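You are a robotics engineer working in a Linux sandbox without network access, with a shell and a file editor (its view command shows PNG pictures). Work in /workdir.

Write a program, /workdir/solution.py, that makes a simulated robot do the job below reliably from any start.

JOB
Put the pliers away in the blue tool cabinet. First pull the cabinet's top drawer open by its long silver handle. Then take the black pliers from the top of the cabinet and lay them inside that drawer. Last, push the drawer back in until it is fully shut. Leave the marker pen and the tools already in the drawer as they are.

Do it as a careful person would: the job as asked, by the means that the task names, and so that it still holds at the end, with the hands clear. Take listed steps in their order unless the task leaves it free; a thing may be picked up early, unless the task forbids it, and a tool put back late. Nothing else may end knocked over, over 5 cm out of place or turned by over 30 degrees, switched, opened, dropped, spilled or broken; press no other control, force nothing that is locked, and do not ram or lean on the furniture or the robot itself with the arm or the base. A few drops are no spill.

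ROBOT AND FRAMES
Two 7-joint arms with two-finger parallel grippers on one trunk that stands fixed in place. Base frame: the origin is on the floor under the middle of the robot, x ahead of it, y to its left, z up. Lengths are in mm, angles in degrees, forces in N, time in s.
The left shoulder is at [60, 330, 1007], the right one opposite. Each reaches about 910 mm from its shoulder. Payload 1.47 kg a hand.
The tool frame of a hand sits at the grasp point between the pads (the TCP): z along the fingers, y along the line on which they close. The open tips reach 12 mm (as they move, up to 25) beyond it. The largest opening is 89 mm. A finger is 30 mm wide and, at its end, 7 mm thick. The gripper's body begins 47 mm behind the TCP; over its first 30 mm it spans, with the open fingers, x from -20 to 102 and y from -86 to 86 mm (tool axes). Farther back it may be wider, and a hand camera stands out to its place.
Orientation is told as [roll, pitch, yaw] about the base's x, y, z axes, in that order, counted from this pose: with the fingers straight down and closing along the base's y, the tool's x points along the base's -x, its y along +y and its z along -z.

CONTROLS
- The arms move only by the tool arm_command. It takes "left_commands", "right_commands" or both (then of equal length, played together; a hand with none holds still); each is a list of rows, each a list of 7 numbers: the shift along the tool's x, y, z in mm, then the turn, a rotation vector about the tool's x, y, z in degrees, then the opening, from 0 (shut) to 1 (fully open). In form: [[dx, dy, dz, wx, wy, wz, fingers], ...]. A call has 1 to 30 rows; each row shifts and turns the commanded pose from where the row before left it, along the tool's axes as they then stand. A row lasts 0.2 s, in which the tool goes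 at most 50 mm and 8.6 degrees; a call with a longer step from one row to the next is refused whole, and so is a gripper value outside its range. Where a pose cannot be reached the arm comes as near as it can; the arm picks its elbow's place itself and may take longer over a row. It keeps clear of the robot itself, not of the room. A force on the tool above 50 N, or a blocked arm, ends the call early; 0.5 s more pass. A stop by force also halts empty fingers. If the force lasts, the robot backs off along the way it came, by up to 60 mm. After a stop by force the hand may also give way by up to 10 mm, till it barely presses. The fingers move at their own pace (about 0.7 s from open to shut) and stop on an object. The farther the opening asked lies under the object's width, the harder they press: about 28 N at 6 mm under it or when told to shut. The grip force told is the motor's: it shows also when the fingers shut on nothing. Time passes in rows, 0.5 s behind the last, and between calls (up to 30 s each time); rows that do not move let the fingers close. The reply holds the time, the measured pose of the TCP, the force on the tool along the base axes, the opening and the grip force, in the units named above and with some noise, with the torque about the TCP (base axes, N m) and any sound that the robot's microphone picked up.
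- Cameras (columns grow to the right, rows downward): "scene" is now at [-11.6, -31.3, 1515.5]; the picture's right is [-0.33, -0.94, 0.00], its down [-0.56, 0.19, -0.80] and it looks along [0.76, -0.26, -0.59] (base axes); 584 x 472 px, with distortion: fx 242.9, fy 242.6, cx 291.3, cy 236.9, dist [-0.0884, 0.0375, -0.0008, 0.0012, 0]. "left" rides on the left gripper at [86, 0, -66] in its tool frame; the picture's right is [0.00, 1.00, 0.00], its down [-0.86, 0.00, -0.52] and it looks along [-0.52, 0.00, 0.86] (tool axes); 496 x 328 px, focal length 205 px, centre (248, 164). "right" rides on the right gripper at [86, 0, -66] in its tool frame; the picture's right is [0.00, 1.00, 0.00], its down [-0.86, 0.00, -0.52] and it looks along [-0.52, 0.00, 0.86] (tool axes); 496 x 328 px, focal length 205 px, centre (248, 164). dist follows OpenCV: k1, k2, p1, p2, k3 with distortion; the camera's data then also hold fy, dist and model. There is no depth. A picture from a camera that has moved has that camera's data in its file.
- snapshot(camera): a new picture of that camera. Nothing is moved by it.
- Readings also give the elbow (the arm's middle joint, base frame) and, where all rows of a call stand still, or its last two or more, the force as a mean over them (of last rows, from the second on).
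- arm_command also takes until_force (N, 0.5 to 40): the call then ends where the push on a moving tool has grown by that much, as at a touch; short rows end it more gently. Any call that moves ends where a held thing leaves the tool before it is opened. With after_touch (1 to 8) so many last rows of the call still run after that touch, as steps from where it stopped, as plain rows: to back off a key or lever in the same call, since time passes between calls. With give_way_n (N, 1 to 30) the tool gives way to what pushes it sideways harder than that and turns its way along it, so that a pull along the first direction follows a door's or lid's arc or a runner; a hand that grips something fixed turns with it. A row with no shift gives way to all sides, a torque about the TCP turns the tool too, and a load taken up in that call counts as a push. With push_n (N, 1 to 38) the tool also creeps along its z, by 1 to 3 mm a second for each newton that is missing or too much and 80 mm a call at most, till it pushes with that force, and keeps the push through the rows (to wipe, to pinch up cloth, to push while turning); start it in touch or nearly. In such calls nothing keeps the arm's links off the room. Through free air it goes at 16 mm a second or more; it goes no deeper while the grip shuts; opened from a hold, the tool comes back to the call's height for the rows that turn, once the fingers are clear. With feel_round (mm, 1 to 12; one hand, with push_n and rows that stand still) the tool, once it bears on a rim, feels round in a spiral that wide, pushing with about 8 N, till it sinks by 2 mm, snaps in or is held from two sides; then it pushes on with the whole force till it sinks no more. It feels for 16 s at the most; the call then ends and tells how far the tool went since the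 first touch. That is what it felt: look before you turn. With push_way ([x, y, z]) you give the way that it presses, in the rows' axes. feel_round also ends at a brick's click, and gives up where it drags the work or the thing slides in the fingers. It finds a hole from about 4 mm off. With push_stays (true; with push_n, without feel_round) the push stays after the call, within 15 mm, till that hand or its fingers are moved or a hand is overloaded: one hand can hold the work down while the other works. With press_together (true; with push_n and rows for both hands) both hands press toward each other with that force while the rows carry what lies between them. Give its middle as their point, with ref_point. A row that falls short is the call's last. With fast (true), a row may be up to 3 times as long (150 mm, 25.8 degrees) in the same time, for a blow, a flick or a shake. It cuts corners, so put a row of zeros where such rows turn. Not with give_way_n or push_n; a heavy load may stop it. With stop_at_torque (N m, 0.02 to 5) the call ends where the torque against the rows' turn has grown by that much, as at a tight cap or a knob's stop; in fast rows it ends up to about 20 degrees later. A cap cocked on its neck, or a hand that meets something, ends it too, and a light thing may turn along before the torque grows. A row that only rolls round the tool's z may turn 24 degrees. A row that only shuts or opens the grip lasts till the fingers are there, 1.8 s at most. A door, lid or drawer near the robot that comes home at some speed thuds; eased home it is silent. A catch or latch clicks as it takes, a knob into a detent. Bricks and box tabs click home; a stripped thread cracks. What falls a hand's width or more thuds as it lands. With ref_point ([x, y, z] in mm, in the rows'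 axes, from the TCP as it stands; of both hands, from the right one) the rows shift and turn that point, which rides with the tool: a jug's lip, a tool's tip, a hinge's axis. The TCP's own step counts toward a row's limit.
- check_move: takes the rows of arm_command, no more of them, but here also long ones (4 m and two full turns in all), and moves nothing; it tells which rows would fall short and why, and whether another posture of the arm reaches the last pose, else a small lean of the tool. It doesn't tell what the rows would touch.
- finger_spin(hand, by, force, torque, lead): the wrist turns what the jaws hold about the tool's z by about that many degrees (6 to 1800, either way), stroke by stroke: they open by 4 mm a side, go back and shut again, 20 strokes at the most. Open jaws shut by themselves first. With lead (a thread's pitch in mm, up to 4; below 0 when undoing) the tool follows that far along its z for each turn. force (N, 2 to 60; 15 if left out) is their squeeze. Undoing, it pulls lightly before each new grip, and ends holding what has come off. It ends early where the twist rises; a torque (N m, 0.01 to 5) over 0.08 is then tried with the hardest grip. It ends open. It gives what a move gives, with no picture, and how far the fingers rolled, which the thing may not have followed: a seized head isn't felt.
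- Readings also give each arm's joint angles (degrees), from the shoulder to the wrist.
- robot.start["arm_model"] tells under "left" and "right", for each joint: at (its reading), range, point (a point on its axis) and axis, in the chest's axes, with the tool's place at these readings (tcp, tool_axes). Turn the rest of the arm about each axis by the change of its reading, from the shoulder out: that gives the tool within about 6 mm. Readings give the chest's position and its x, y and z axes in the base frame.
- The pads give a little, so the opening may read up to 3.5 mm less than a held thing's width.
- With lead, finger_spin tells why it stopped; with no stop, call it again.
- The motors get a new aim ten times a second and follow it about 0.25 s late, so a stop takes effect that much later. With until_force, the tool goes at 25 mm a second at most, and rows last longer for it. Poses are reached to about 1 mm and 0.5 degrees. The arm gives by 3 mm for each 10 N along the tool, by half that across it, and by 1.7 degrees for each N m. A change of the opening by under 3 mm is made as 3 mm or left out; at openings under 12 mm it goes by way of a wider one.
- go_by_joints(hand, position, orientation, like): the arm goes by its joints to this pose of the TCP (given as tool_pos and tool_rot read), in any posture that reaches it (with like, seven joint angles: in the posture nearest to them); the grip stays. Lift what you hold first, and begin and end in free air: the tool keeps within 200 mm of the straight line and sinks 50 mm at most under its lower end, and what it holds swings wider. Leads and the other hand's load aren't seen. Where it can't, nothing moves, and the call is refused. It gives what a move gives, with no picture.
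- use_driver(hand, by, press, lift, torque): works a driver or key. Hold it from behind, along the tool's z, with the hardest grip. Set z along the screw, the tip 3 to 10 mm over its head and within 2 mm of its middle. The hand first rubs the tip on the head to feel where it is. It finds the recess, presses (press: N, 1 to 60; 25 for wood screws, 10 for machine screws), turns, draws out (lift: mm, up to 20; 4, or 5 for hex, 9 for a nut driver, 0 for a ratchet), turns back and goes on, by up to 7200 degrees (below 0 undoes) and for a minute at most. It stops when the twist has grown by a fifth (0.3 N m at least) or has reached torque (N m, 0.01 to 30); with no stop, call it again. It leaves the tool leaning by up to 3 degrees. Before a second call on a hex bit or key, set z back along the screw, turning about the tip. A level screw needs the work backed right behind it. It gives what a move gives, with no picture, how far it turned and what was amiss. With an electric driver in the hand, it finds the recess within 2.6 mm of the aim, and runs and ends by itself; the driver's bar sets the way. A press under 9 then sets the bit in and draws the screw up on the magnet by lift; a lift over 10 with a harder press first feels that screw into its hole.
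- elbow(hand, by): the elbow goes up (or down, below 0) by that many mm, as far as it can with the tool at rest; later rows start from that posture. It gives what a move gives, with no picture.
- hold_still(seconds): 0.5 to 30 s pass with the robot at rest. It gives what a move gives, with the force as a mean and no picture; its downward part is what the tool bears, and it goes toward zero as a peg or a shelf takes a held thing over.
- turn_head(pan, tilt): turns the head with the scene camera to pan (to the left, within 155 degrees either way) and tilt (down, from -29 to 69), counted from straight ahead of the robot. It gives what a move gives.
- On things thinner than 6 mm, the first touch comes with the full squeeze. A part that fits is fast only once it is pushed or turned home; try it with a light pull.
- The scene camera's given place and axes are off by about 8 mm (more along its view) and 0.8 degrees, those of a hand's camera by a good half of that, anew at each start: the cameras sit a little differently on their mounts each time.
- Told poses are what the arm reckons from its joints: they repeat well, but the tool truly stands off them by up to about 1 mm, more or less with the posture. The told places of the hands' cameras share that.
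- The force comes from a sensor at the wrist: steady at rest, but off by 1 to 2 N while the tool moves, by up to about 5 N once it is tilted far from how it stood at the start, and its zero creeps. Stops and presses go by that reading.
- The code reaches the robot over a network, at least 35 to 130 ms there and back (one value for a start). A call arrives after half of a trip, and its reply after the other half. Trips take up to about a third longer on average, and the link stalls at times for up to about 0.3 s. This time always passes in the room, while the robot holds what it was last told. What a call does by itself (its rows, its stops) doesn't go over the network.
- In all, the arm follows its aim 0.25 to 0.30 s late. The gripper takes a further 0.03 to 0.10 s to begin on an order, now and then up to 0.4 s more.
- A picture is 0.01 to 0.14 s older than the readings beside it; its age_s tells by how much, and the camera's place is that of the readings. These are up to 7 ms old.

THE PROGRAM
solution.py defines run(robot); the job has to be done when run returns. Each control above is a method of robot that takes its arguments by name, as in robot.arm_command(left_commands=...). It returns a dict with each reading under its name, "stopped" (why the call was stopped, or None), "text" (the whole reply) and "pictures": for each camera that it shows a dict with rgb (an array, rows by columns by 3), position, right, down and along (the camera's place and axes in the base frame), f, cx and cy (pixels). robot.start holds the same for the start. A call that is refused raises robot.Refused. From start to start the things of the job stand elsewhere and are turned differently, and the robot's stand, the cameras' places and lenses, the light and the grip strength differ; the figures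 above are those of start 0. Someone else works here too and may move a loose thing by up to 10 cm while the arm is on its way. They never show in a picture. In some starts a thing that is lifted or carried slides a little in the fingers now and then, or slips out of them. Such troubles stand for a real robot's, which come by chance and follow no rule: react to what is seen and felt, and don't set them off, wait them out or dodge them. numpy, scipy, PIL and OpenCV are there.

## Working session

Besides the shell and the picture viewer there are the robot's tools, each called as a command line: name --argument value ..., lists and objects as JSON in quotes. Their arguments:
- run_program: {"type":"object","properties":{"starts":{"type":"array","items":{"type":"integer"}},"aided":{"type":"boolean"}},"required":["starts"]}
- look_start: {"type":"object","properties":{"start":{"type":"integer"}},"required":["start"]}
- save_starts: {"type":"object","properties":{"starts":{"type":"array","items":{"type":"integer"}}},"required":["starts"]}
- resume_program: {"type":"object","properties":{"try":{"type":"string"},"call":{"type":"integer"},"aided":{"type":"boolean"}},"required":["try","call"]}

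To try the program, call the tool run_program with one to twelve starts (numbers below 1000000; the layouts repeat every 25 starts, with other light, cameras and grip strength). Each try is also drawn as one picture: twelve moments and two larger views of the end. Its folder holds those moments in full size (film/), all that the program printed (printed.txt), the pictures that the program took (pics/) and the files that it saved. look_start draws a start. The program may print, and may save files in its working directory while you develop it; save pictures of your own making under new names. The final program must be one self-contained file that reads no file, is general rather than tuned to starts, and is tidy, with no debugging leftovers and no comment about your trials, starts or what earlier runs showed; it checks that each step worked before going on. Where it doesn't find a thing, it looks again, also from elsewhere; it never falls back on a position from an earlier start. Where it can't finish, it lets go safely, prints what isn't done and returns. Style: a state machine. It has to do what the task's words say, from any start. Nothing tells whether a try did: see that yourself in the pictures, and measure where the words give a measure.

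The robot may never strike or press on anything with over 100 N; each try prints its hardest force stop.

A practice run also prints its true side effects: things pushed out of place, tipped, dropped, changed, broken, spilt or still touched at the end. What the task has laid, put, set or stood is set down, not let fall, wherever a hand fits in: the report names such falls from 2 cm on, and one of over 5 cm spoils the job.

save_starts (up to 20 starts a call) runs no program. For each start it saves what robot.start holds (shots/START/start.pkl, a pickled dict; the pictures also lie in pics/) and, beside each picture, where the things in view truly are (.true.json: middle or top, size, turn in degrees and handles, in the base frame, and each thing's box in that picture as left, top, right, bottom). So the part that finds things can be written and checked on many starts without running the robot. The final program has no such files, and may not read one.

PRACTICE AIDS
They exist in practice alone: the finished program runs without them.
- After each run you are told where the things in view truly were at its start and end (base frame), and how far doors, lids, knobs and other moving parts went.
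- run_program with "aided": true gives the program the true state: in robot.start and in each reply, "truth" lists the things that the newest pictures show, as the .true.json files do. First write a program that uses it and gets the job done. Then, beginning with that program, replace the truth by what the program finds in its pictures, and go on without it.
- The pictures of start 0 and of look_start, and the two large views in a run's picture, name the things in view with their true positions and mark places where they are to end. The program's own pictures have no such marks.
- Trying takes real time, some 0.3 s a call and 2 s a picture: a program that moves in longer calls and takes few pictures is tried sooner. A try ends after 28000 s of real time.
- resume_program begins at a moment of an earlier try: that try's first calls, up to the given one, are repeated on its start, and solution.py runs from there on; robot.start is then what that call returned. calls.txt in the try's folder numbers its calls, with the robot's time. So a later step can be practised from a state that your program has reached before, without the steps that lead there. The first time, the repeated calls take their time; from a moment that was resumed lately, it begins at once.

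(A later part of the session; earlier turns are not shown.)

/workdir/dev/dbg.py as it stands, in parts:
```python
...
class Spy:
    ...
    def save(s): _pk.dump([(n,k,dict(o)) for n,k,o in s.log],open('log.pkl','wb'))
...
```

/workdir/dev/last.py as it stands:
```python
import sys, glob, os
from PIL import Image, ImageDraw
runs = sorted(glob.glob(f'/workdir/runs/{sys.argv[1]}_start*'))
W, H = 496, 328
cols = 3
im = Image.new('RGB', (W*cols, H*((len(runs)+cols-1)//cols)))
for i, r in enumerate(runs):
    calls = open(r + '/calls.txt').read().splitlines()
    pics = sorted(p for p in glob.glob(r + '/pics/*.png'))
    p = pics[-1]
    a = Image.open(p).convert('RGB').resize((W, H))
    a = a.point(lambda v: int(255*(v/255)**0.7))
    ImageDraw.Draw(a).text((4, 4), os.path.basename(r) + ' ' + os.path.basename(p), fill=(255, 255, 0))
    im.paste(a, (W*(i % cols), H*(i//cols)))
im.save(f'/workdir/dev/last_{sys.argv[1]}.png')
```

View /workdir/runs/020_start1000/film.png

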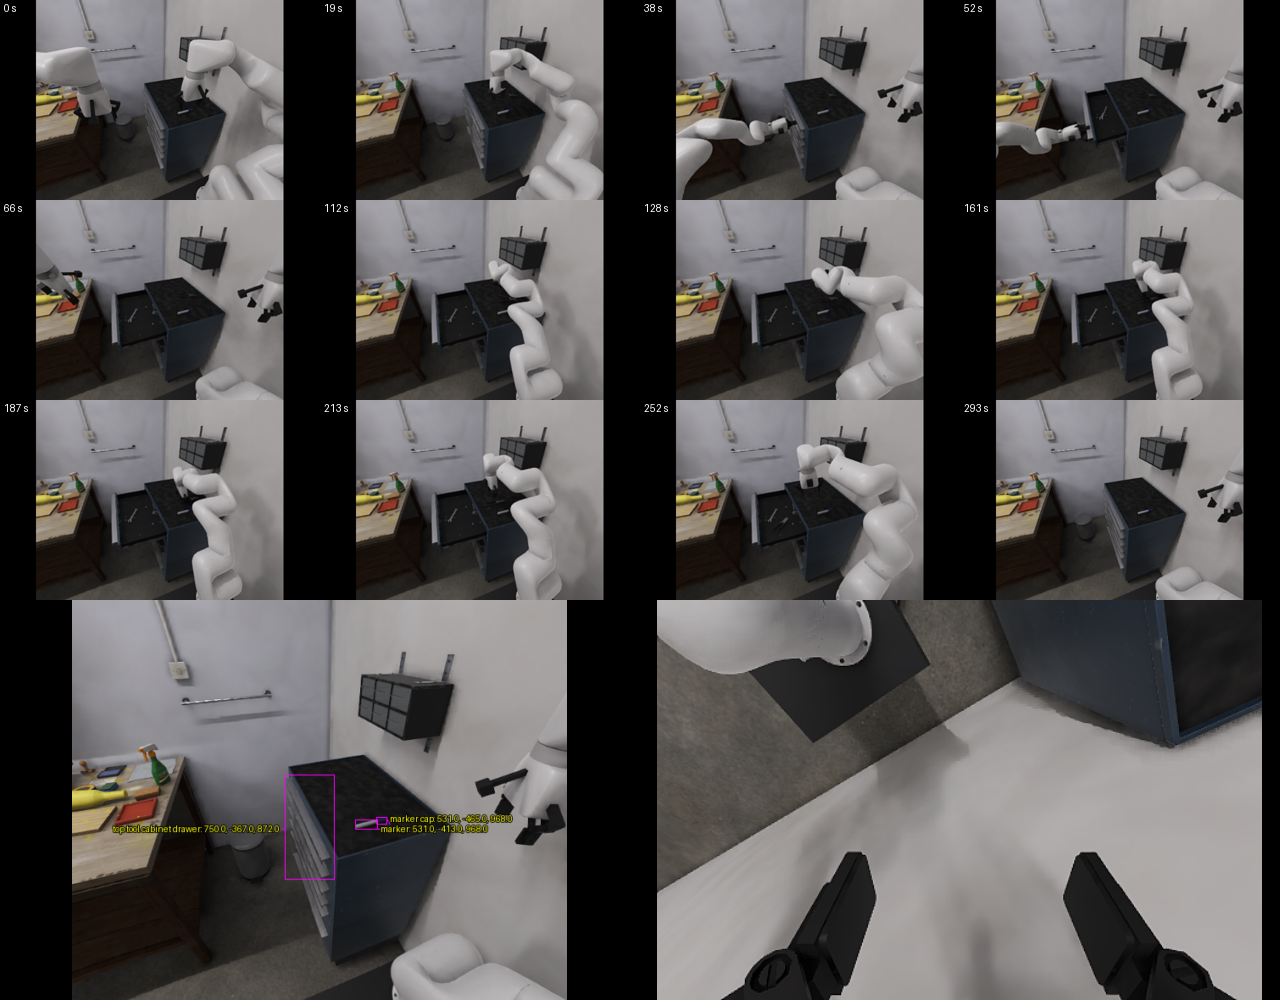

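View /workdir/dev/last_020.png

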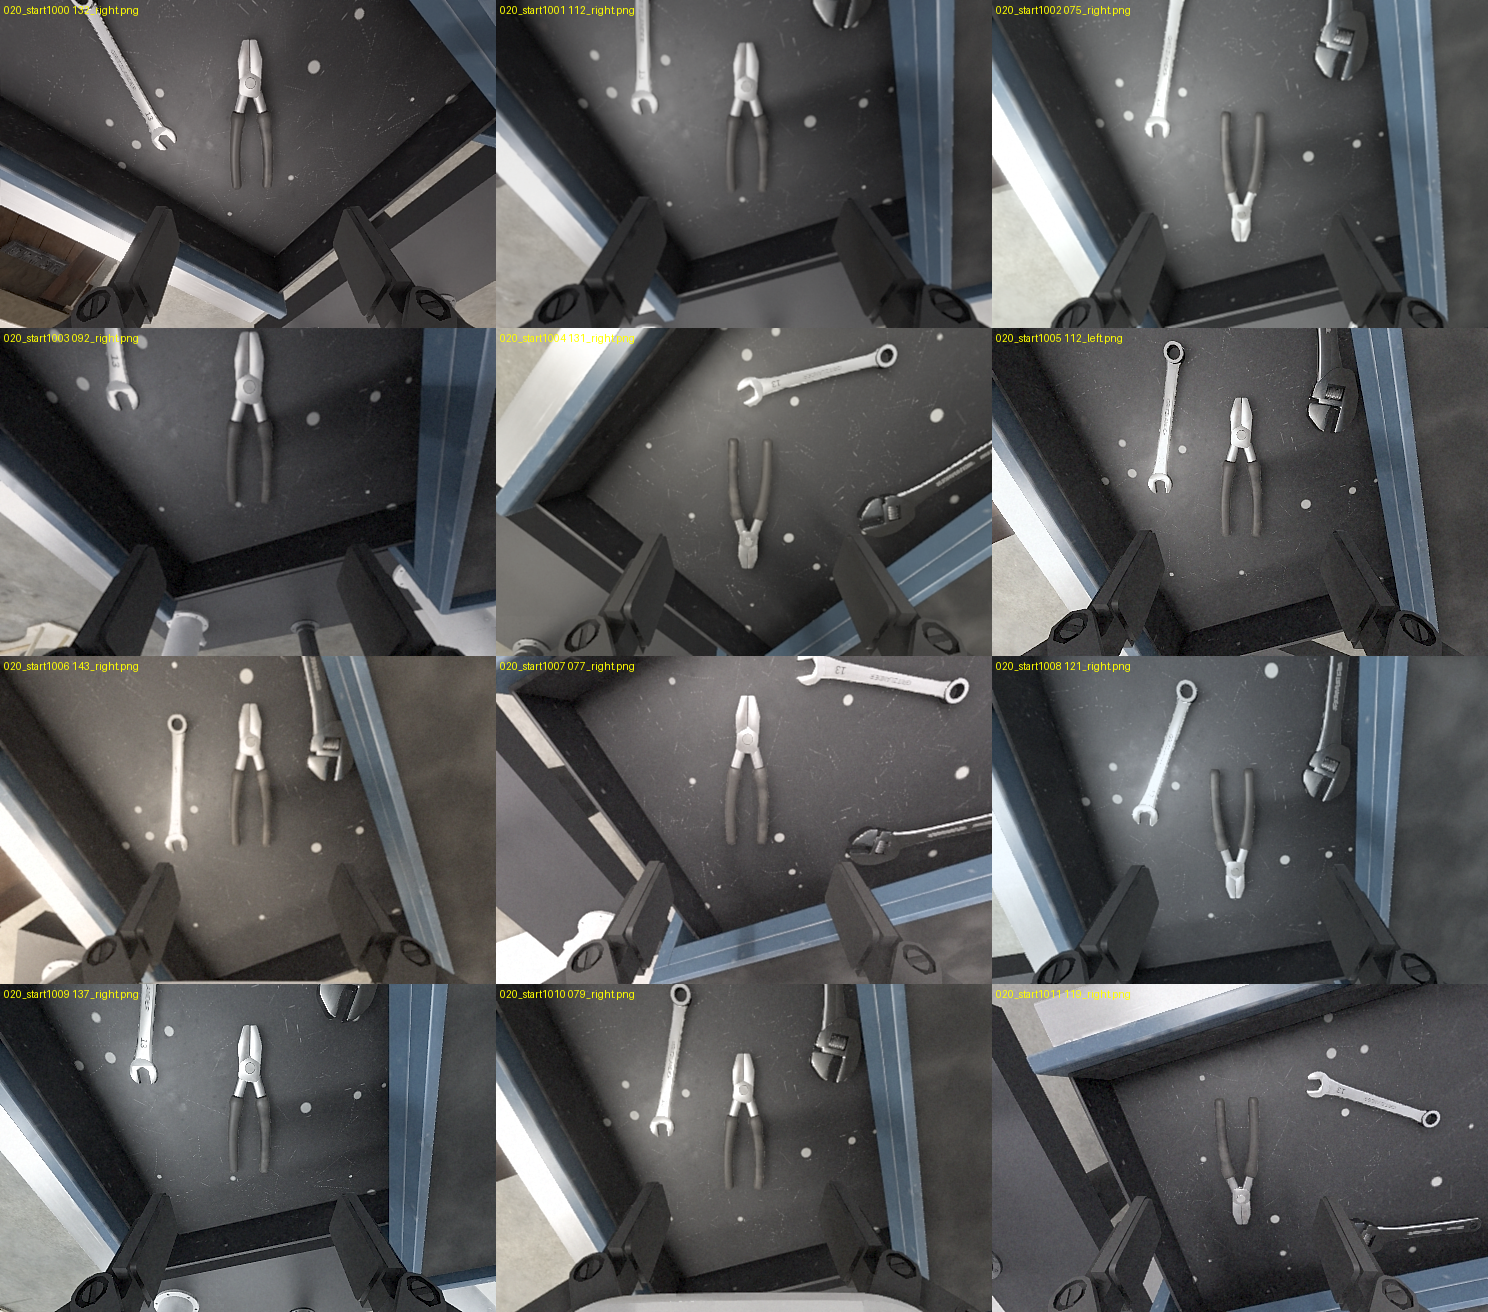

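run_program --starts '[1012,1013,1014,1015,1016,1017,1018,1019,1020,1021,1022,1023]' --aided false

```text
start 1012: the program ran to its end; ended at 335 s after 142 calls; force stops 0; side effects: none; picture: runs/021_start1012/film.png
truly, at the start (base frame, mm): top tool cabinet drawer middle [700.0, -317.0, 872.0], slid to 0.0 (shut 0.0, open 375.0); pliers middle [665.0, -311.0, 968.0], turned -49.0 degrees; marker middle [481.0, -363.0, 968.0], turned 0.0 degrees; marker cap middle [481.0, -415.0, 968.0], turned 0.0 degrees
truly, at the end (base frame, mm): top tool cabinet drawer middle [700.0, -317.0, 872.0], slid to -0.0 (shut 0.0, open 375.0); marker cap middle [481.0, -415.0, 968.0], turned 0.0 degrees; bottom right fittings cabinet drawer middle [594.0, -564.0, 1282.0], slid to 0.0 (shut 0.0, open 125.0); marker middle [481.0, -363.0, 968.0], turned 0.0 degrees; top right fittings cabinet drawer middle [594.0, -564.0, 1363.0], slid to 0.0 (shut 0.0, open 125.0)
truly, parts that move: top tool cabinet drawer slides from 0 (shut) to 375 (open) mm: 0 at the start, 0 to 311.2 on the way, -0 at the end; bottom right fittings cabinet drawer slides from 0 (shut) to 125 (open) mm: 0 at the start, 0 to 0 on the way, 0 at the end; second tool cabinet drawer slides from 0 (shut) to 375 (open) mm: 0 at the start, 0 to 0 on the way, 0 at the end; third tool cabinet drawer slides from 0 (shut) to 375 (open) mm: 0 at the start, 0 to 0 on the way, 0 at the end; fourth tool cabinet drawer slides from 0 (shut) to 375 (open) mm: 0 at the start, 0 to 0 on the way, 0 at the end; top right fittings cabinet drawer slides from 0 (shut) to 125 (open) mm: 0 at the start, 0 to 0 on the way, 0 at the end
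Trying to take the pliers: they slipped out as they were lifted.
Trying to take the pliers: the fingers did not get down beside them.
Trying to take the pliers: the fingers did not get down beside them.
Trying to set the pliers down for a firmer grip: they slipped out on the way.
Trying to lay the pliers in the drawer: they slipped out on the way.
The pliers are in the drawer and it is shut.

start 1013: the program ran to its end; ended at 164 s after 79 calls; force stops 0; side effects: none; picture: runs/021_start1013/film.png
truly, at the start (base frame, mm): top tool cabinet drawer middle [700.0, -367.0, 872.0], slid to 0.0 (shut 0.0, open 375.0); pliers middle [813.0, -385.0, 968.0], turned 33.0 degrees; marker middle [481.0, -413.0, 968.0], turned 0.0 degrees; marker cap middle [481.0, -465.0, 968.0], turned 0.0 degrees
truly, at the end (base frame, mm): top tool cabinet drawer middle [700.0, -367.0, 872.0], slid to -0.0 (shut 0.0, open 375.0); marker cap middle [481.0, -465.0, 968.0], turned 0.0 degrees; marker middle [481.0, -413.0, 968.0], turned 0.0 degrees; bottom right fittings cabinet drawer middle [594.0, -614.0, 1282.0], slid to 0.0 (shut 0.0, open 125.0); top right fittings cabinet drawer middle [594.0, -614.0, 1363.0], slid to 0.0 (shut 0.0, open 125.0)
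truly, parts that move: top tool cabinet drawer slides from 0 (shut) to 375 (open) mm: 0 at the start, 0 to 311.2 on the way, -0 at the end; bottom right fittings cabinet drawer slides from 0 (shut) to 125 (open) mm: 0 at the start, 0 to 0 on the way, 0 at the end; top right fittings cabinet drawer slides from 0 (shut) to 125 (open) mm: 0 at the start, 0 to 0 on the way, 0 at the end; second tool cabinet drawer slides from 0 (shut) to 375 (open) mm: 0 at the start, 0 to 0 on the way, 0 at the end; third tool cabinet drawer slides from 0 (shut) to 375 (open) mm: 0 at the start, 0 to 0 on the way, 0 at the end; fourth tool cabinet drawer slides from 0 (shut) to 375 (open) mm: 0 at the start, 0 to 0 on the way, 0 at the end
The pliers are in the drawer and it is shut.

start 1014: the program ran to its end; ended at 314 s after 128 calls; force stops 0; side effects: none; picture: runs/021_start1014/film.png
truly, at the start (base frame, mm): top tool cabinet drawer middle [700.0, -267.0, 872.0], slid to 0.0 (shut 0.0, open 375.0); pliers middle [793.0, -413.0, 968.0], turned -32.0 degrees; marker middle [481.0, -313.0, 968.0], turned 0.0 degrees; marker cap middle [481.0, -365.0, 968.0], turned 0.0 degrees; bottom right fittings cabinet drawer middle [594.0, -514.0, 1282.0], slid to 0.0 (shut 0.0, open 125.0)
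truly, at the end (base frame, mm): top tool cabinet drawer middle [700.0, -267.0, 872.0], slid to 0.0 (shut 0.0, open 375.0); bottom right fittings cabinet drawer middle [594.0, -514.0, 1282.0], slid to 0.0 (shut 0.0, open 125.0); marker cap middle [481.0, -365.0, 968.0], turned 0.0 degrees; top right fittings cabinet drawer middle [594.0, -514.0, 1363.0], slid to 0.0 (shut 0.0, open 125.0); marker middle [481.0, -313.0, 968.0], turned 0.0 degrees
truly, parts that move: top tool cabinet drawer slides from 0 (shut) to 375 (open) mm: 0 at the start, 0 to 310.7 on the way, 0 at the end; bottom right fittings cabinet drawer slides from 0 (shut) to 125 (open) mm: 0 at the start, 0 to 0 on the way, 0 at the end; bottom middle fittings cabinet drawer slides from 0 (shut) to 125 (open) mm: 0 at the start, 0 to 0 on the way, 0 at the end; second tool cabinet drawer slides from 0 (shut) to 375 (open) mm: 0 at the start, 0 to 0 on the way, 0 at the end; third tool cabinet drawer slides from 0 (shut) to 375 (open) mm: 0 at the start, 0 to 0 on the way, 0 at the end; fourth tool cabinet drawer slides from 0 (shut) to 375 (open) mm: 0 at the start, 0 to 0 on the way, 0 at the end; top right fittings cabinet drawer slides from 0 (shut) to 125 (open) mm: 0 at the start, 0 to 0 on the way, 0 at the end
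Trying to take the pliers: they do not lie between the fingers.
The pliers are in the drawer and it is shut.

start 1015: the program ran to its end; ended at 175 s after 81 calls; force stops 0; side effects: none; picture: runs/021_start1015/film.png
truly, at the start (base frame, mm): top tool cabinet drawer middle [700.0, -367.0, 872.0], slid to 0.0 (shut 0.0, open 375.0); pliers middle [792.0, -335.0, 968.0], turned 46.0 degrees; marker cap middle [481.0, -465.0, 968.0], turned 0.0 degrees; marker middle [481.0, -413.0, 968.0], turned 0.0 degrees; bottom right fittings cabinet drawer middle [594.0, -614.0, 1282.0], slid to 0.0 (shut 0.0, open 125.0); top right fittings cabinet drawer middle [594.0, -614.0, 1363.0], slid to 0.0 (shut 0.0, open 125.0)
truly, at the end (base frame, mm): top tool cabinet drawer middle [700.0, -367.0, 872.0], slid to -0.0 (shut 0.0, open 375.0); marker cap middle [481.0, -465.0, 968.0], turned 0.0 degrees; marker middle [481.0, -413.0, 968.0], turned 0.0 degrees; bottom right fittings cabinet drawer middle [594.0, -614.0, 1282.0], slid to 0.0 (shut 0.0, open 125.0); top right fittings cabinet drawer middle [594.0, -614.0, 1363.0], slid to 0.0 (shut 0.0, open 125.0)
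truly, parts that move: top tool cabinet drawer slides from 0 (shut) to 375 (open) mm: 0 at the start, 0 to 311.6 on the way, -0 at the end; bottom right fittings cabinet drawer slides from 0 (shut) to 125 (open) mm: 0 at the start, 0 to 0 on the way, 0 at the end; top right fittings cabinet drawer slides from 0 (shut) to 125 (open) mm: 0 at the start, 0 to 0 on the way, 0 at the end; bottom middle fittings cabinet drawer slides from 0 (shut) to 125 (open) mm: 0 at the start, 0 to 0 on the way, 0 at the end; top middle fittings cabinet drawer slides from 0 (shut) to 125 (open) mm: 0 at the start, 0 to 0 on the way, 0 at the end; bottom left fittings cabinet drawer slides from 0 (shut) to 125 (open) mm: 0 at the start, 0 to 0 on the way, 0 at the end; top left fittings cabinet drawer slides from 0 (shut) to 125 (open) mm: 0 at the start, 0 to 0 on the way, 0 at the end; second tool cabinet drawer slides from 0 (shut) to 375 (open) mm: 0 at the start, 0 to 0 on the way, 0 at the end
The pliers are in the drawer and it is shut.

start 1016: the program ran to its end; ended at 241 s after 108 calls; force stops 0; side effects: none; picture: runs/021_start1016/film.png
truly, at the start (base frame, mm): top tool cabinet drawer middle [700.0, -267.0, 872.0], slid to 0.0 (shut 0.0, open 375.0); pliers middle [745.0, -322.0, 968.0], turned -164.0 degrees; marker middle [481.0, -313.0, 968.0], turned 0.0 degrees; marker cap middle [481.0, -365.0, 968.0], turned 0.0 degrees; bottom right fittings cabinet drawer middle [594.0, -514.0, 1282.0], slid to 0.0 (shut 0.0, open 125.0)
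truly, at the end (base frame, mm): top tool cabinet drawer middle [700.0, -267.0, 872.0], slid to -0.0 (shut 0.0, open 375.0); bottom right fittings cabinet drawer middle [594.0, -514.0, 1282.0], slid to 0.0 (shut 0.0, open 125.0); marker cap middle [481.0, -365.0, 968.0], turned 0.0 degrees; top right fittings cabinet drawer middle [594.0, -514.0, 1363.0], slid to 0.0 (shut 0.0, open 125.0); marker middle [481.0, -313.0, 968.0], turned 0.0 degrees
truly, parts that move: top tool cabinet drawer slides from 0 (shut) to 375 (open) mm: 0 at the start, 0 to 311.1 on the way, -0 at the end; bottom right fittings cabinet drawer slides from 0 (shut) to 125 (open) mm: 0 at the start, 0 to 0 on the way, 0 at the end; second tool cabinet drawer slides from 0 (shut) to 375 (open) mm: 0 at the start, 0 to 0 on the way, 0 at the end; third tool cabinet drawer slides from 0 (shut) to 375 (open) mm: 0 at the start, 0 to 0 on the way, 0 at the end; fourth tool cabinet drawer slides from 0 (shut) to 375 (open) mm: 0 at the start, 0 to 0 on the way, 0 at the end; top right fittings cabinet drawer slides from 0 (shut) to 125 (open) mm: 0 at the start, 0 to 0 on the way, 0 at the end
Trying to take the pliers: the fingers did not get down beside them.
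The pliers are in the drawer and it is shut.

start 1017: the program ran to its end; ended at 316 s after 128 calls; force stops 0; side effects: none; picture: runs/021_start1017/film.png
truly, at the start (base frame, mm): top tool cabinet drawer middle [700.0, -367.0, 872.0], slid to 0.0 (shut 0.0, open 375.0); pliers middle [695.0, -535.0, 968.0], turned -170.0 degrees; marker cap middle [481.0, -465.0, 968.0], turned 0.0 degrees; marker middle [481.0, -413.0, 968.0], turned 0.0 degrees; bottom right fittings cabinet drawer middle [594.0, -614.0, 1282.0], slid to 0.0 (shut 0.0, open 125.0); top right fittings cabinet drawer middle [594.0, -614.0, 1363.0], slid to 0.0 (shut 0.0, open 125.0)
truly, at the end (base frame, mm): top tool cabinet drawer middle [700.0, -367.0, 872.0], slid to -0.0 (shut 0.0, open 375.0); marker cap middle [481.0, -465.0, 968.0], turned 0.0 degrees; marker middle [481.0, -413.0, 968.0], turned 0.0 degrees; bottom right fittings cabinet drawer middle [594.0, -614.0, 1282.0], slid to 0.0 (shut 0.0, open 125.0); top right fittings cabinet drawer middle [594.0, -614.0, 1363.0], slid to 0.0 (shut 0.0, open 125.0)
truly, parts that move: top tool cabinet drawer slides from 0 (shut) to 375 (open) mm: 0 at the start, 0 to 312.5 on the way, -0 at the end; bottom right fittings cabinet drawer slides from 0 (shut) to 125 (open) mm: 0 at the start, 0 to 0 on the way, 0 at the end; top right fittings cabinet drawer slides from 0 (shut) to 125 (open) mm: 0 at the start, 0 to 0 on the way, 0 at the end; bottom middle fittings cabinet drawer slides from 0 (shut) to 125 (open) mm: 0 at the start, 0 to 0 on the way, 0 at the end; top middle fittings cabinet drawer slides from 0 (shut) to 125 (open) mm: 0 at the start, 0 to 0 on the way, 0 at the end; bottom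 left fittings cabinet drawer slides from 0 (shut) to 125 (open) mm: 0 at the start, 0 to 0 on the way, 0 at the end; top left fittings cabinet drawer slides from 0 (shut) to 125 (open) mm: 0 at the start, 0 to 0 on the way, 0 at the end; second tool cabinet drawer slides from 0 (shut) to 375 (open) mm: 0 at the start, 0 to 0 on the way, 0 at the end
Trying to find the cabinet: its rim does not show from close by.
Trying to take the pliers: the fingers did not get down beside them.
The pliers are in the drawer and it is shut.

start 1018: the program ran to its end; ended at 148 s after 70 calls; force stops 0; side effects: none; picture: runs/021_start1018/film.png
truly, at the start (base frame, mm): top tool cabinet drawer middle [755.0, 235.0, 872.0], slid to 0.0 (shut 0.0, open 375.0); pliers middle [648.0, 181.0, 968.0], turned 85.0 degrees
truly, at the end (base frame, mm): top tool cabinet drawer middle [755.0, 235.0, 872.0], slid to -0.0 (shut 0.0, open 375.0); pliers middle [691.0, 118.0, 860.0], turned -176.0 degrees
truly, parts that move: top tool cabinet drawer slides from 0 (shut) to 375 (open) mm: 0 at the start, 0 to 309.9 on the way, -0 at the end; bottom right fittings cabinet drawer slides from 0 (shut) to 125 (open) mm: 0 at the start, 0 to 0 on the way, 0 at the end; bottom middle fittings cabinet drawer slides from 0 (shut) to 125 (open) mm: 0 at the start, 0 to 0 on the way, 0 at the end; top right fittings cabinet drawer slides from 0 (shut) to 125 (open) mm: 0 at the start, 0 to 0 on the way, 0 at the end; top middle fittings cabinet drawer slides from 0 (shut) to 125 (open) mm: 0 at the start, 0 to 0 on the way, 0 at the end; bottom left fittings cabinet drawer slides from 0 (shut) to 125 (open) mm: 0 at the start, 0 to 0 on the way, 0 at the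 end; top left fittings cabinet drawer slides from 0 (shut) to 125 (open) mm: 0 at the start, 0 to 0 on the way, 0 at the end; second tool cabinet drawer slides from 0 (shut) to 375 (open) mm: 0 at the start, 0 to 0 on the way, 0 at the end
The pliers are in the drawer and it is shut.

start 1019: the program ran to its end; ended at 172 s after 78 calls; force stops 0; side effects: none; picture: runs/021_start1019/film.png
truly, at the start (base frame, mm): top tool cabinet drawer middle [700.0, -367.0, 872.0], slid to 0.0 (shut 0.0, open 375.0); pliers middle [758.0, -332.0, 968.0], turned 11.0 degrees; marker middle [481.0, -413.0, 968.0], turned 0.0 degrees; marker cap middle [481.0, -465.0, 968.0], turned 0.0 degrees
truly, at the end (base frame, mm): top tool cabinet drawer middle [700.0, -367.0, 872.0], slid to -0.0 (shut 0.0, open 375.0); marker cap middle [481.0, -465.0, 968.0], turned 0.0 degrees; marker middle [481.0, -413.0, 968.0], turned 0.0 degrees; bottom right fittings cabinet drawer middle [594.0, -614.0, 1282.0], slid to 0.0 (shut 0.0, open 125.0); top right fittings cabinet drawer middle [594.0, -614.0, 1363.0], slid to 0.0 (shut 0.0, open 125.0)
truly, parts that move: top tool cabinet drawer slides from 0 (shut) to 375 (open) mm: 0 at the start, 0 to 312.7 on the way, -0 at the end; bottom right fittings cabinet drawer slides from 0 (shut) to 125 (open) mm: 0 at the start, 0 to 0 on the way, 0 at the end; top right fittings cabinet drawer slides from 0 (shut) to 125 (open) mm: 0 at the start, 0 to 0 on the way, 0 at the end; bottom middle fittings cabinet drawer slides from 0 (shut) to 125 (open) mm: 0 at the start, 0 to 0 on the way, 0 at the end; top middle fittings cabinet drawer slides from 0 (shut) to 125 (open) mm: 0 at the start, 0 to 0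 on the way, 0 at the end; bottom left fittings cabinet drawer slides from 0 (shut) to 125 (open) mm: 0 at the start, 0 to 0 on the way, 0 at the end; top left fittings cabinet drawer slides from 0 (shut) to 125 (open) mm: 0 at the start, 0 to 0 on the way, 0 at the end; second tool cabinet drawer slides from 0 (shut) to 375 (open) mm: 0 at the start, 0 to 0 on the way, 0 at the end
The pliers are in the drawer and it is shut.

start 1020: the program ran to its end; ended at 221 s after 103 calls; force stops 0; side effects: none; picture: runs/021_start1020/film.png
truly, at the start (base frame, mm): top tool cabinet drawer middle [700.0, -317.0, 872.0], slid to 0.0 (shut 0.0, open 375.0); marker middle [481.0, -363.0, 968.0], turned 0.0 degrees; marker cap middle [481.0, -415.0, 968.0], turned 0.0 degrees
truly, at the end (base frame, mm): top tool cabinet drawer middle [700.0, -317.0, 872.0], slid to -0.0 (shut 0.0, open 375.0); marker cap middle [481.0, -415.0, 968.0], turned 0.0 degrees; bottom right fittings cabinet drawer middle [594.0, -564.0, 1282.0], slid to 0.0 (shut 0.0, open 125.0); marker middle [481.0, -363.0, 968.0], turned 0.0 degrees; top right fittings cabinet drawer middle [594.0, -564.0, 1363.0], slid to 0.0 (shut 0.0, open 125.0)
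truly, parts that move: top tool cabinet drawer slides from 0 (shut) to 375 (open) mm: 0 at the start, 0 to 309.6 on the way, -0 at the end; top right fittings cabinet drawer slides from 0 (shut) to 125 (open) mm: 0 at the start, 0 to 0 on the way, 0 at the end; top middle fittings cabinet drawer slides from 0 (shut) to 125 (open) mm: 0 at the start, 0 to 0 on the way, 0 at the end; top left fittings cabinet drawer slides from 0 (shut) to 125 (open) mm: 0 at the start, 0 to 0 on the way, 0 at the end; second tool cabinet drawer slides from 0 (shut) to 375 (open) mm: 0 at the start, 0 to 0 on the way, 0 at the end; third tool cabinet drawer slides from 0 (shut) to 375 (open) mm: 0 at the start, 0 to 0 on the way, 0 at the end; fourth tool cabinet drawer slides from 0 (shut) to 375 (open) mm: 0 at the start, 0 to 0 on the way, 0 at the end; bottom right fittings cabinet drawer slides from 0 (shut) to 125 (open) mm: 0 at the start, 0 to 0 on the way, 0 at the end
The pliers are in the drawer and it is shut.

start 1021: the program ran to its end; ended at 176 s after 79 calls; force stops 0; side effects: none; picture: runs/021_start1021/film.png
truly, at the start (base frame, mm): top tool cabinet drawer middle [700.0, -367.0, 872.0], slid to 0.0 (shut 0.0, open 375.0); pliers middle [740.0, -406.0, 968.0], turned 159.0 degrees; marker middle [481.0, -413.0, 968.0], turned 0.0 degrees; marker cap middle [481.0, -465.0, 968.0], turned 0.0 degrees
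truly, at the end (base frame, mm): top tool cabinet drawer middle [700.0, -367.0, 872.0], slid to 0.0 (shut 0.0, open 375.0); marker cap middle [481.0, -465.0, 968.0], turned 0.0 degrees; marker middle [481.0, -413.0, 968.0], turned 0.0 degrees; bottom right fittings cabinet drawer middle [594.0, -614.0, 1282.0], slid to 0.0 (shut 0.0, open 125.0); top right fittings cabinet drawer middle [594.0, -614.0, 1363.0], slid to 0.0 (shut 0.0, open 125.0)
truly, parts that move: top tool cabinet drawer slides from 0 (shut) to 375 (open) mm: 0 at the start, 0 to 310.9 on the way, 0 at the end; bottom right fittings cabinet drawer slides from 0 (shut) to 125 (open) mm: 0 at the start, 0 to 0 on the way, 0 at the end; second tool cabinet drawer slides from 0 (shut) to 375 (open) mm: 0 at the start, 0 to 0 on the way, 0 at the end; third tool cabinet drawer slides from 0 (shut) to 375 (open) mm: 0 at the start, 0 to 0 on the way, 0 at the end; fourth tool cabinet drawer slides from 0 (shut) to 375 (open) mm: 0 at the start, 0 to 0 on the way, 0 at the end; top right fittings cabinet drawer slides from 0 (shut) to 125 (open) mm: 0 at the start, 0 to 0 on the way, 0 at the end
The pliers are in the drawer and it is shut.

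start 1022: the program ran to its end; ended at 246 s after 112 calls; force stops 0; side effects: none; picture: runs/021_start1022/film.png
truly, at the start (base frame, mm): top tool cabinet drawer middle [700.0, -267.0, 872.0], slid to 0.0 (shut 0.0, open 375.0); pliers middle [641.0, -336.0, 968.0], turned 18.0 degrees; marker middle [481.0, -313.0, 968.0], turned 0.0 degrees; marker cap middle [481.0, -365.0, 968.0], turned 0.0 degrees; bottom right fittings cabinet drawer middle [594.0, -514.0, 1282.0], slid to 0.0 (shut 0.0, open 125.0)
truly, at the end (base frame, mm): top tool cabinet drawer middle [700.0, -267.0, 872.0], slid to -0.0 (shut 0.0, open 375.0); bottom right fittings cabinet drawer middle [594.0, -514.0, 1282.0], slid to 0.0 (shut 0.0, open 125.0); marker cap middle [481.0, -365.0, 968.0], turned 0.0 degrees; top right fittings cabinet drawer middle [594.0, -514.0, 1363.0], slid to 0.0 (shut 0.0, open 125.0); marker middle [481.0, -313.0, 968.0], turned 0.0 degrees
truly, parts that move: top tool cabinet drawer slides from 0 (shut) to 375 (open) mm: 0 at the start, 0 to 311.2 on the way, -0 at the end; bottom right fittings cabinet drawer slides from 0 (shut) to 125 (open) mm: 0 at the start, 0 to 0 on the way, 0 at the end; bottom middle fittings cabinet drawer slides from 0 (shut) to 125 (open) mm: 0 at the start, 0 to 0 on the way, 0 at the end; second tool cabinet drawer slides from 0 (shut) to 375 (open) mm: 0 at the start, 0 to 0 on the way, 0 at the end; third tool cabinet drawer slides from 0 (shut) to 375 (open) mm: 0 at the start, 0 to 0 on the way, 0 at the end; fourth tool cabinet drawer slides from 0 (shut) to 375 (open) mm: 0 at the start, 0 to 0 on the way, 0 at the end; top right fittings cabinet drawer slides from 0 (shut)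 to 125 (open) mm: 0 at the start, 0 to 0 on the way, 0 at the end
Trying to take the pliers: the fingers did not get down beside them.
The pliers are in the drawer and it is shut.

start 1023: the program ran to its end; ended at 163 s after 71 calls; force stops 0; side effects: none; picture: runs/021_start1023/film.png
truly, at the start (base frame, mm): top tool cabinet drawer middle [755.0, 306.0, 872.0], slid to 0.0 (shut 0.0, open 375.0); pliers middle [715.0, 199.0, 968.0], turned 13.0 degrees; marker middle [632.0, 119.0, 968.0], turned 45.0 degrees; marker cap middle [669.0, 82.0, 968.0], turned 45.0 degrees
truly, at the end (base frame, mm): top tool cabinet drawer middle [755.0, 306.0, 872.0], slid to -0.0 (shut 0.0, open 375.0); pliers middle [688.0, 185.0, 860.0], turned 132.0 degrees
truly, parts that move: top tool cabinet drawer slides from 0 (shut) to 375 (open) mm: 0 at the start, 0 to 309.8 on the way, -0 at the end; bottom right fittings cabinet drawer slides from 0 (shut) to 125 (open) mm: 0 at the start, 0 to 0 on the way, 0 at the end; top right fittings cabinet drawer slides from 0 (shut) to 125 (open) mm: 0 at the start, 0 to 0 on the way, 0 at the end; bottom middle fittings cabinet drawer slides from 0 (shut) to 125 (open) mm: 0 at the start, 0 to 0 on the way, 0 at the end; top middle fittings cabinet drawer slides from 0 (shut) to 125 (open) mm: 0 at the start, 0 to 0 on the way, 0 at the end; bottom left fittings cabinet drawer slides from 0 (shut) to 125 (open) mm: 0 at the start, 0 to 0 on the way, 0 at the end; top left fittings cabinet drawer slides from 0 (shut) to 125 (open) mm: 0 at the start, 0 to 0 on the way, 0 at the end; second tool cabinet drawer slides from 0 (shut) to 375 (open) mm: 0 at the start, 0 to 0 on the way, 0 at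 the end
The pliers are in the drawer and it is shut.
```

```bash
cd /workdir && python3 dev/last.py 021 && ls runs/021_start1017/pics/*.png && head -30 runs/021_start1017/calls.txt | cut -c1-200
```

```text
runs/021_start1017/pics/000_left.png
runs/021_start1017/pics/000_right.png
runs/021_start1017/pics/000_scene.png
runs/021_start1017/pics/008_right.png
runs/021_start1017/pics/011_right.png
runs/021_start1017/pics/043_left.png
runs/021_start1017/pics/052_right.png
runs/021_start1017/pics/056_right.png
runs/021_start1017/pics/069_right.png
runs/021_start1017/pics/073_right.png
runs/021_start1017/pics/080_right.png
runs/021_start1017/pics/097_right.png
runs/021_start1017/pics/100_right.png
runs/021_start1017/pics/108_right.png
runs/021_start1017/pics/111_right.png
runs/021_start1017/pics/118_right.png
runs/021_start1017/pics/134_right.png
1 5.1 s go_by_joints
2 7.3 s go_by_joints
3 9.5 s go_by_joints
4 11.6 s go_by_joints
5 13.9 s go_by_joints
6 14.0 s snapshot
7 19.0 s go_by_joints
8 19.1 s snapshot
9 26.8 s go_by_joints
10 28.1 s go_by_joints
11 29.4 s go_by_joints
12 31.2 s go_by_joints
13 33.7 s go_by_joints
14 35.4 s go_by_joints
15 36.3 s arm_command
16 37.9 s arm_command
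17 39.6 s arm_command
18 41.9 s arm_command
19 42.9 s arm_command
20 44.3 s arm_command
21 46.5 s arm_command
22 47.9 s arm_command
23 50.1 s arm_command
24 52.4 s arm_command
25 54.6 s arm_command
26 56.8 s arm_command
27 58.8 s arm_command
28 60.2 s arm_command
29 63.7 s go_by_joints
30 65.9 s go_by_joints
```

View /workdir/dev/last_021.png

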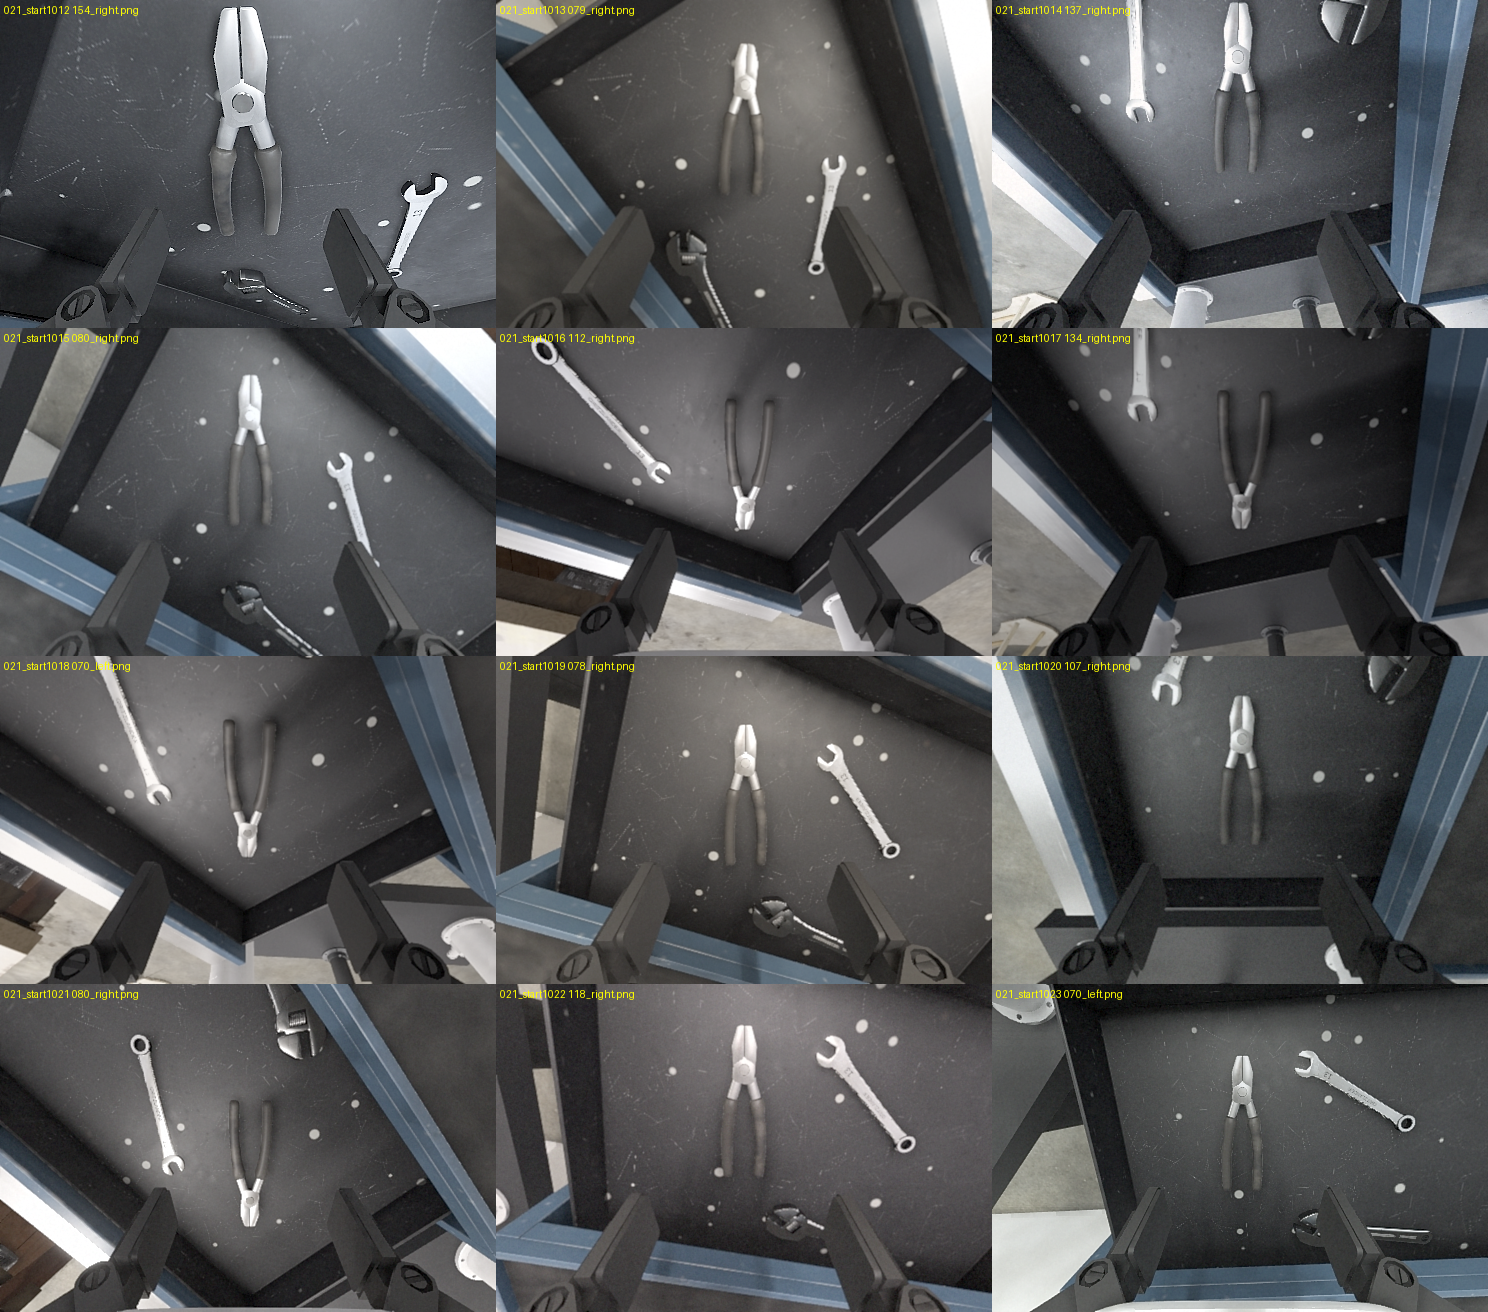

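```bash
cd /workdir && ls runs/021_start1012/pics/*.png | xargs -n1 basename | tr '\n' ' '; sed -n 88,130p runs/021_start1012/calls.txt | cut -c1-200; python3 - <<'EOF'
import glob, os
from PIL import Image, ImageDraw
pics = sorted(glob.glob('/workdir/runs/021_start1012/pics/*.png'))[5:]
W,H=372,246; cols=4
im=Image.new('RGB',(W*cols,H*((len(pics)+cols-1)//cols)))
for i,p in enumerate(pics):
    a=Image.open(p).convert('RGB').resize((W,H)).point(lambda v:int(255*(v/255)**0.7))
    ImageDraw.Draw(a).text((4,4),os.path.basename(p),fill=(255,255,0))
    im.paste(a,(W*(i%cols),H*(i//cols)))
im.save('/workdir/dev/s1012.png')
EOF
```

```text
000_left.png 000_right.png 000_scene.png 007_right.png 040_left.png 048_right.png 052_right.png 060_right.png 069_right.png 072_right.png 080_right.png 083_right.png 089_right.png 092_right.png 098_right.png 109_right.png 112_right.png 119_right.png 130_right.png 134_right.png 140_right.png 154_right.png 88 223.6 s arm_command
89 224.4 s arm_command
90 228.7 s arm_command
91 230.5 s arm_command
92 231.5 s arm_command
93 231.6 s snapshot
94 232.9 s arm_command
95 234.7 s arm_command
96 236.1 s arm_command
97 237.9 s go_by_joints
98 238.8 s go_by_joints
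99 240.1 s go_by_joints
100 241.3 s hold_still
101 243.7 s go_by_joints
102 245.3 s arm_command
103 245.3 s snapshot
104 259.1 s go_by_joints
105 261.6 s go_by_joints
106 261.6 s snapshot
107 266.1 s arm_command
108 270.5 s arm_command
109 272.4 s arm_command
110 273.4 s arm_command
111 273.4 s snapshot
112 275.0 s arm_command
113 276.2 s arm_command
114 278.1 s arm_command
115 279.1 s go_by_joints
116 280.0 s go_by_joints
117 280.8 s go_by_joints
118 282.6 s arm_command
119 284.4 s arm_command
120 285.6 s arm_command
121 286.8 s arm_command
122 287.6 s arm_command
123 289.0 s arm_command
124 289.0 s snapshot
125 293.4 s go_by_joints
126 294.8 s go_by_joints
127 297.1 s go_by_joints
128 299.4 s go_by_joints
129 300.9 s go_by_joints
130 302.3 s go_by_joints
```

View /workdir/dev/s1012.png

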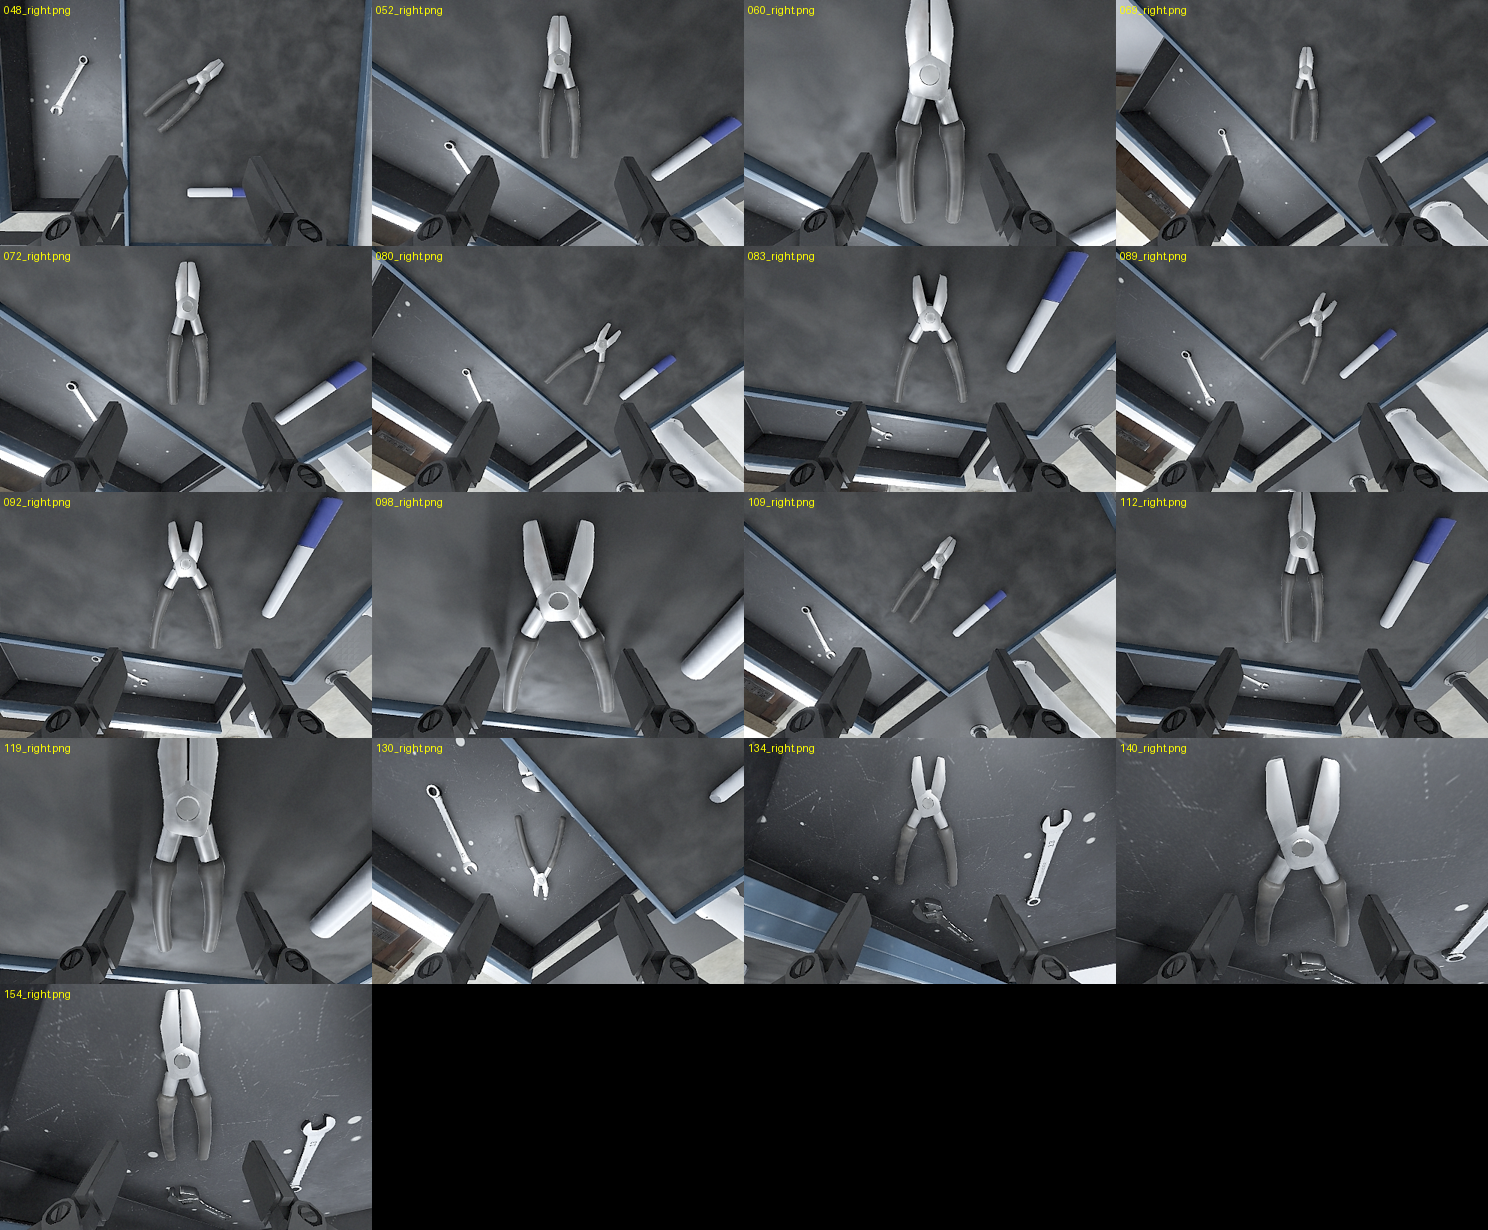

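```bash
cd /workdir && cat > dev/seq.py <<'EOF'
import glob, os, sys
from PIL import Image, ImageDraw
pics=[]
W,H=248,164; cols=7
for r in sys.argv[2:]:
    p=sorted(glob.glob(f'/workdir/runs/{r}/pics/*.png'))[5:]
    pics+=p+[None]*(-len(p)%cols)
im=Image.new('RGB',(W*cols,H*(len(pics)//cols)))
for i,p in enumerate(pics):
    if p is None: continue
    a=Image.open(p).convert('RGB').resize((W,H)).point(lambda v:int(255*(v/255)**0.7))
    ImageDraw.Draw(a).text((4,4),p.split('/')[3][-4:]+' '+os.path.basename(p),fill=(255,255,0))
    im.paste(a,(W*(i%cols),H*(i//cols)))
im.save('/workdir/dev/'+sys.argv[1])
EOF
python3 dev/seq.py slips020.png 020_start1000 020_start1001 020_start1004 020_start1006
python3 - <<'EOF'
from PIL import Image
ps=['000_scene','000_right','008_right','011_right']
im=Image.new('RGB',(992,656))
for i,p in enumerate(ps):
    im.paste(Image.open(f'/workdir/runs/021_start1017/pics/{p}.png').convert('RGB').resize((496,328)),(496*(i%2),328*(i//2)))
im.save('/workdir/dev/s1017.png')
EOF
```

```text
(no output)
```

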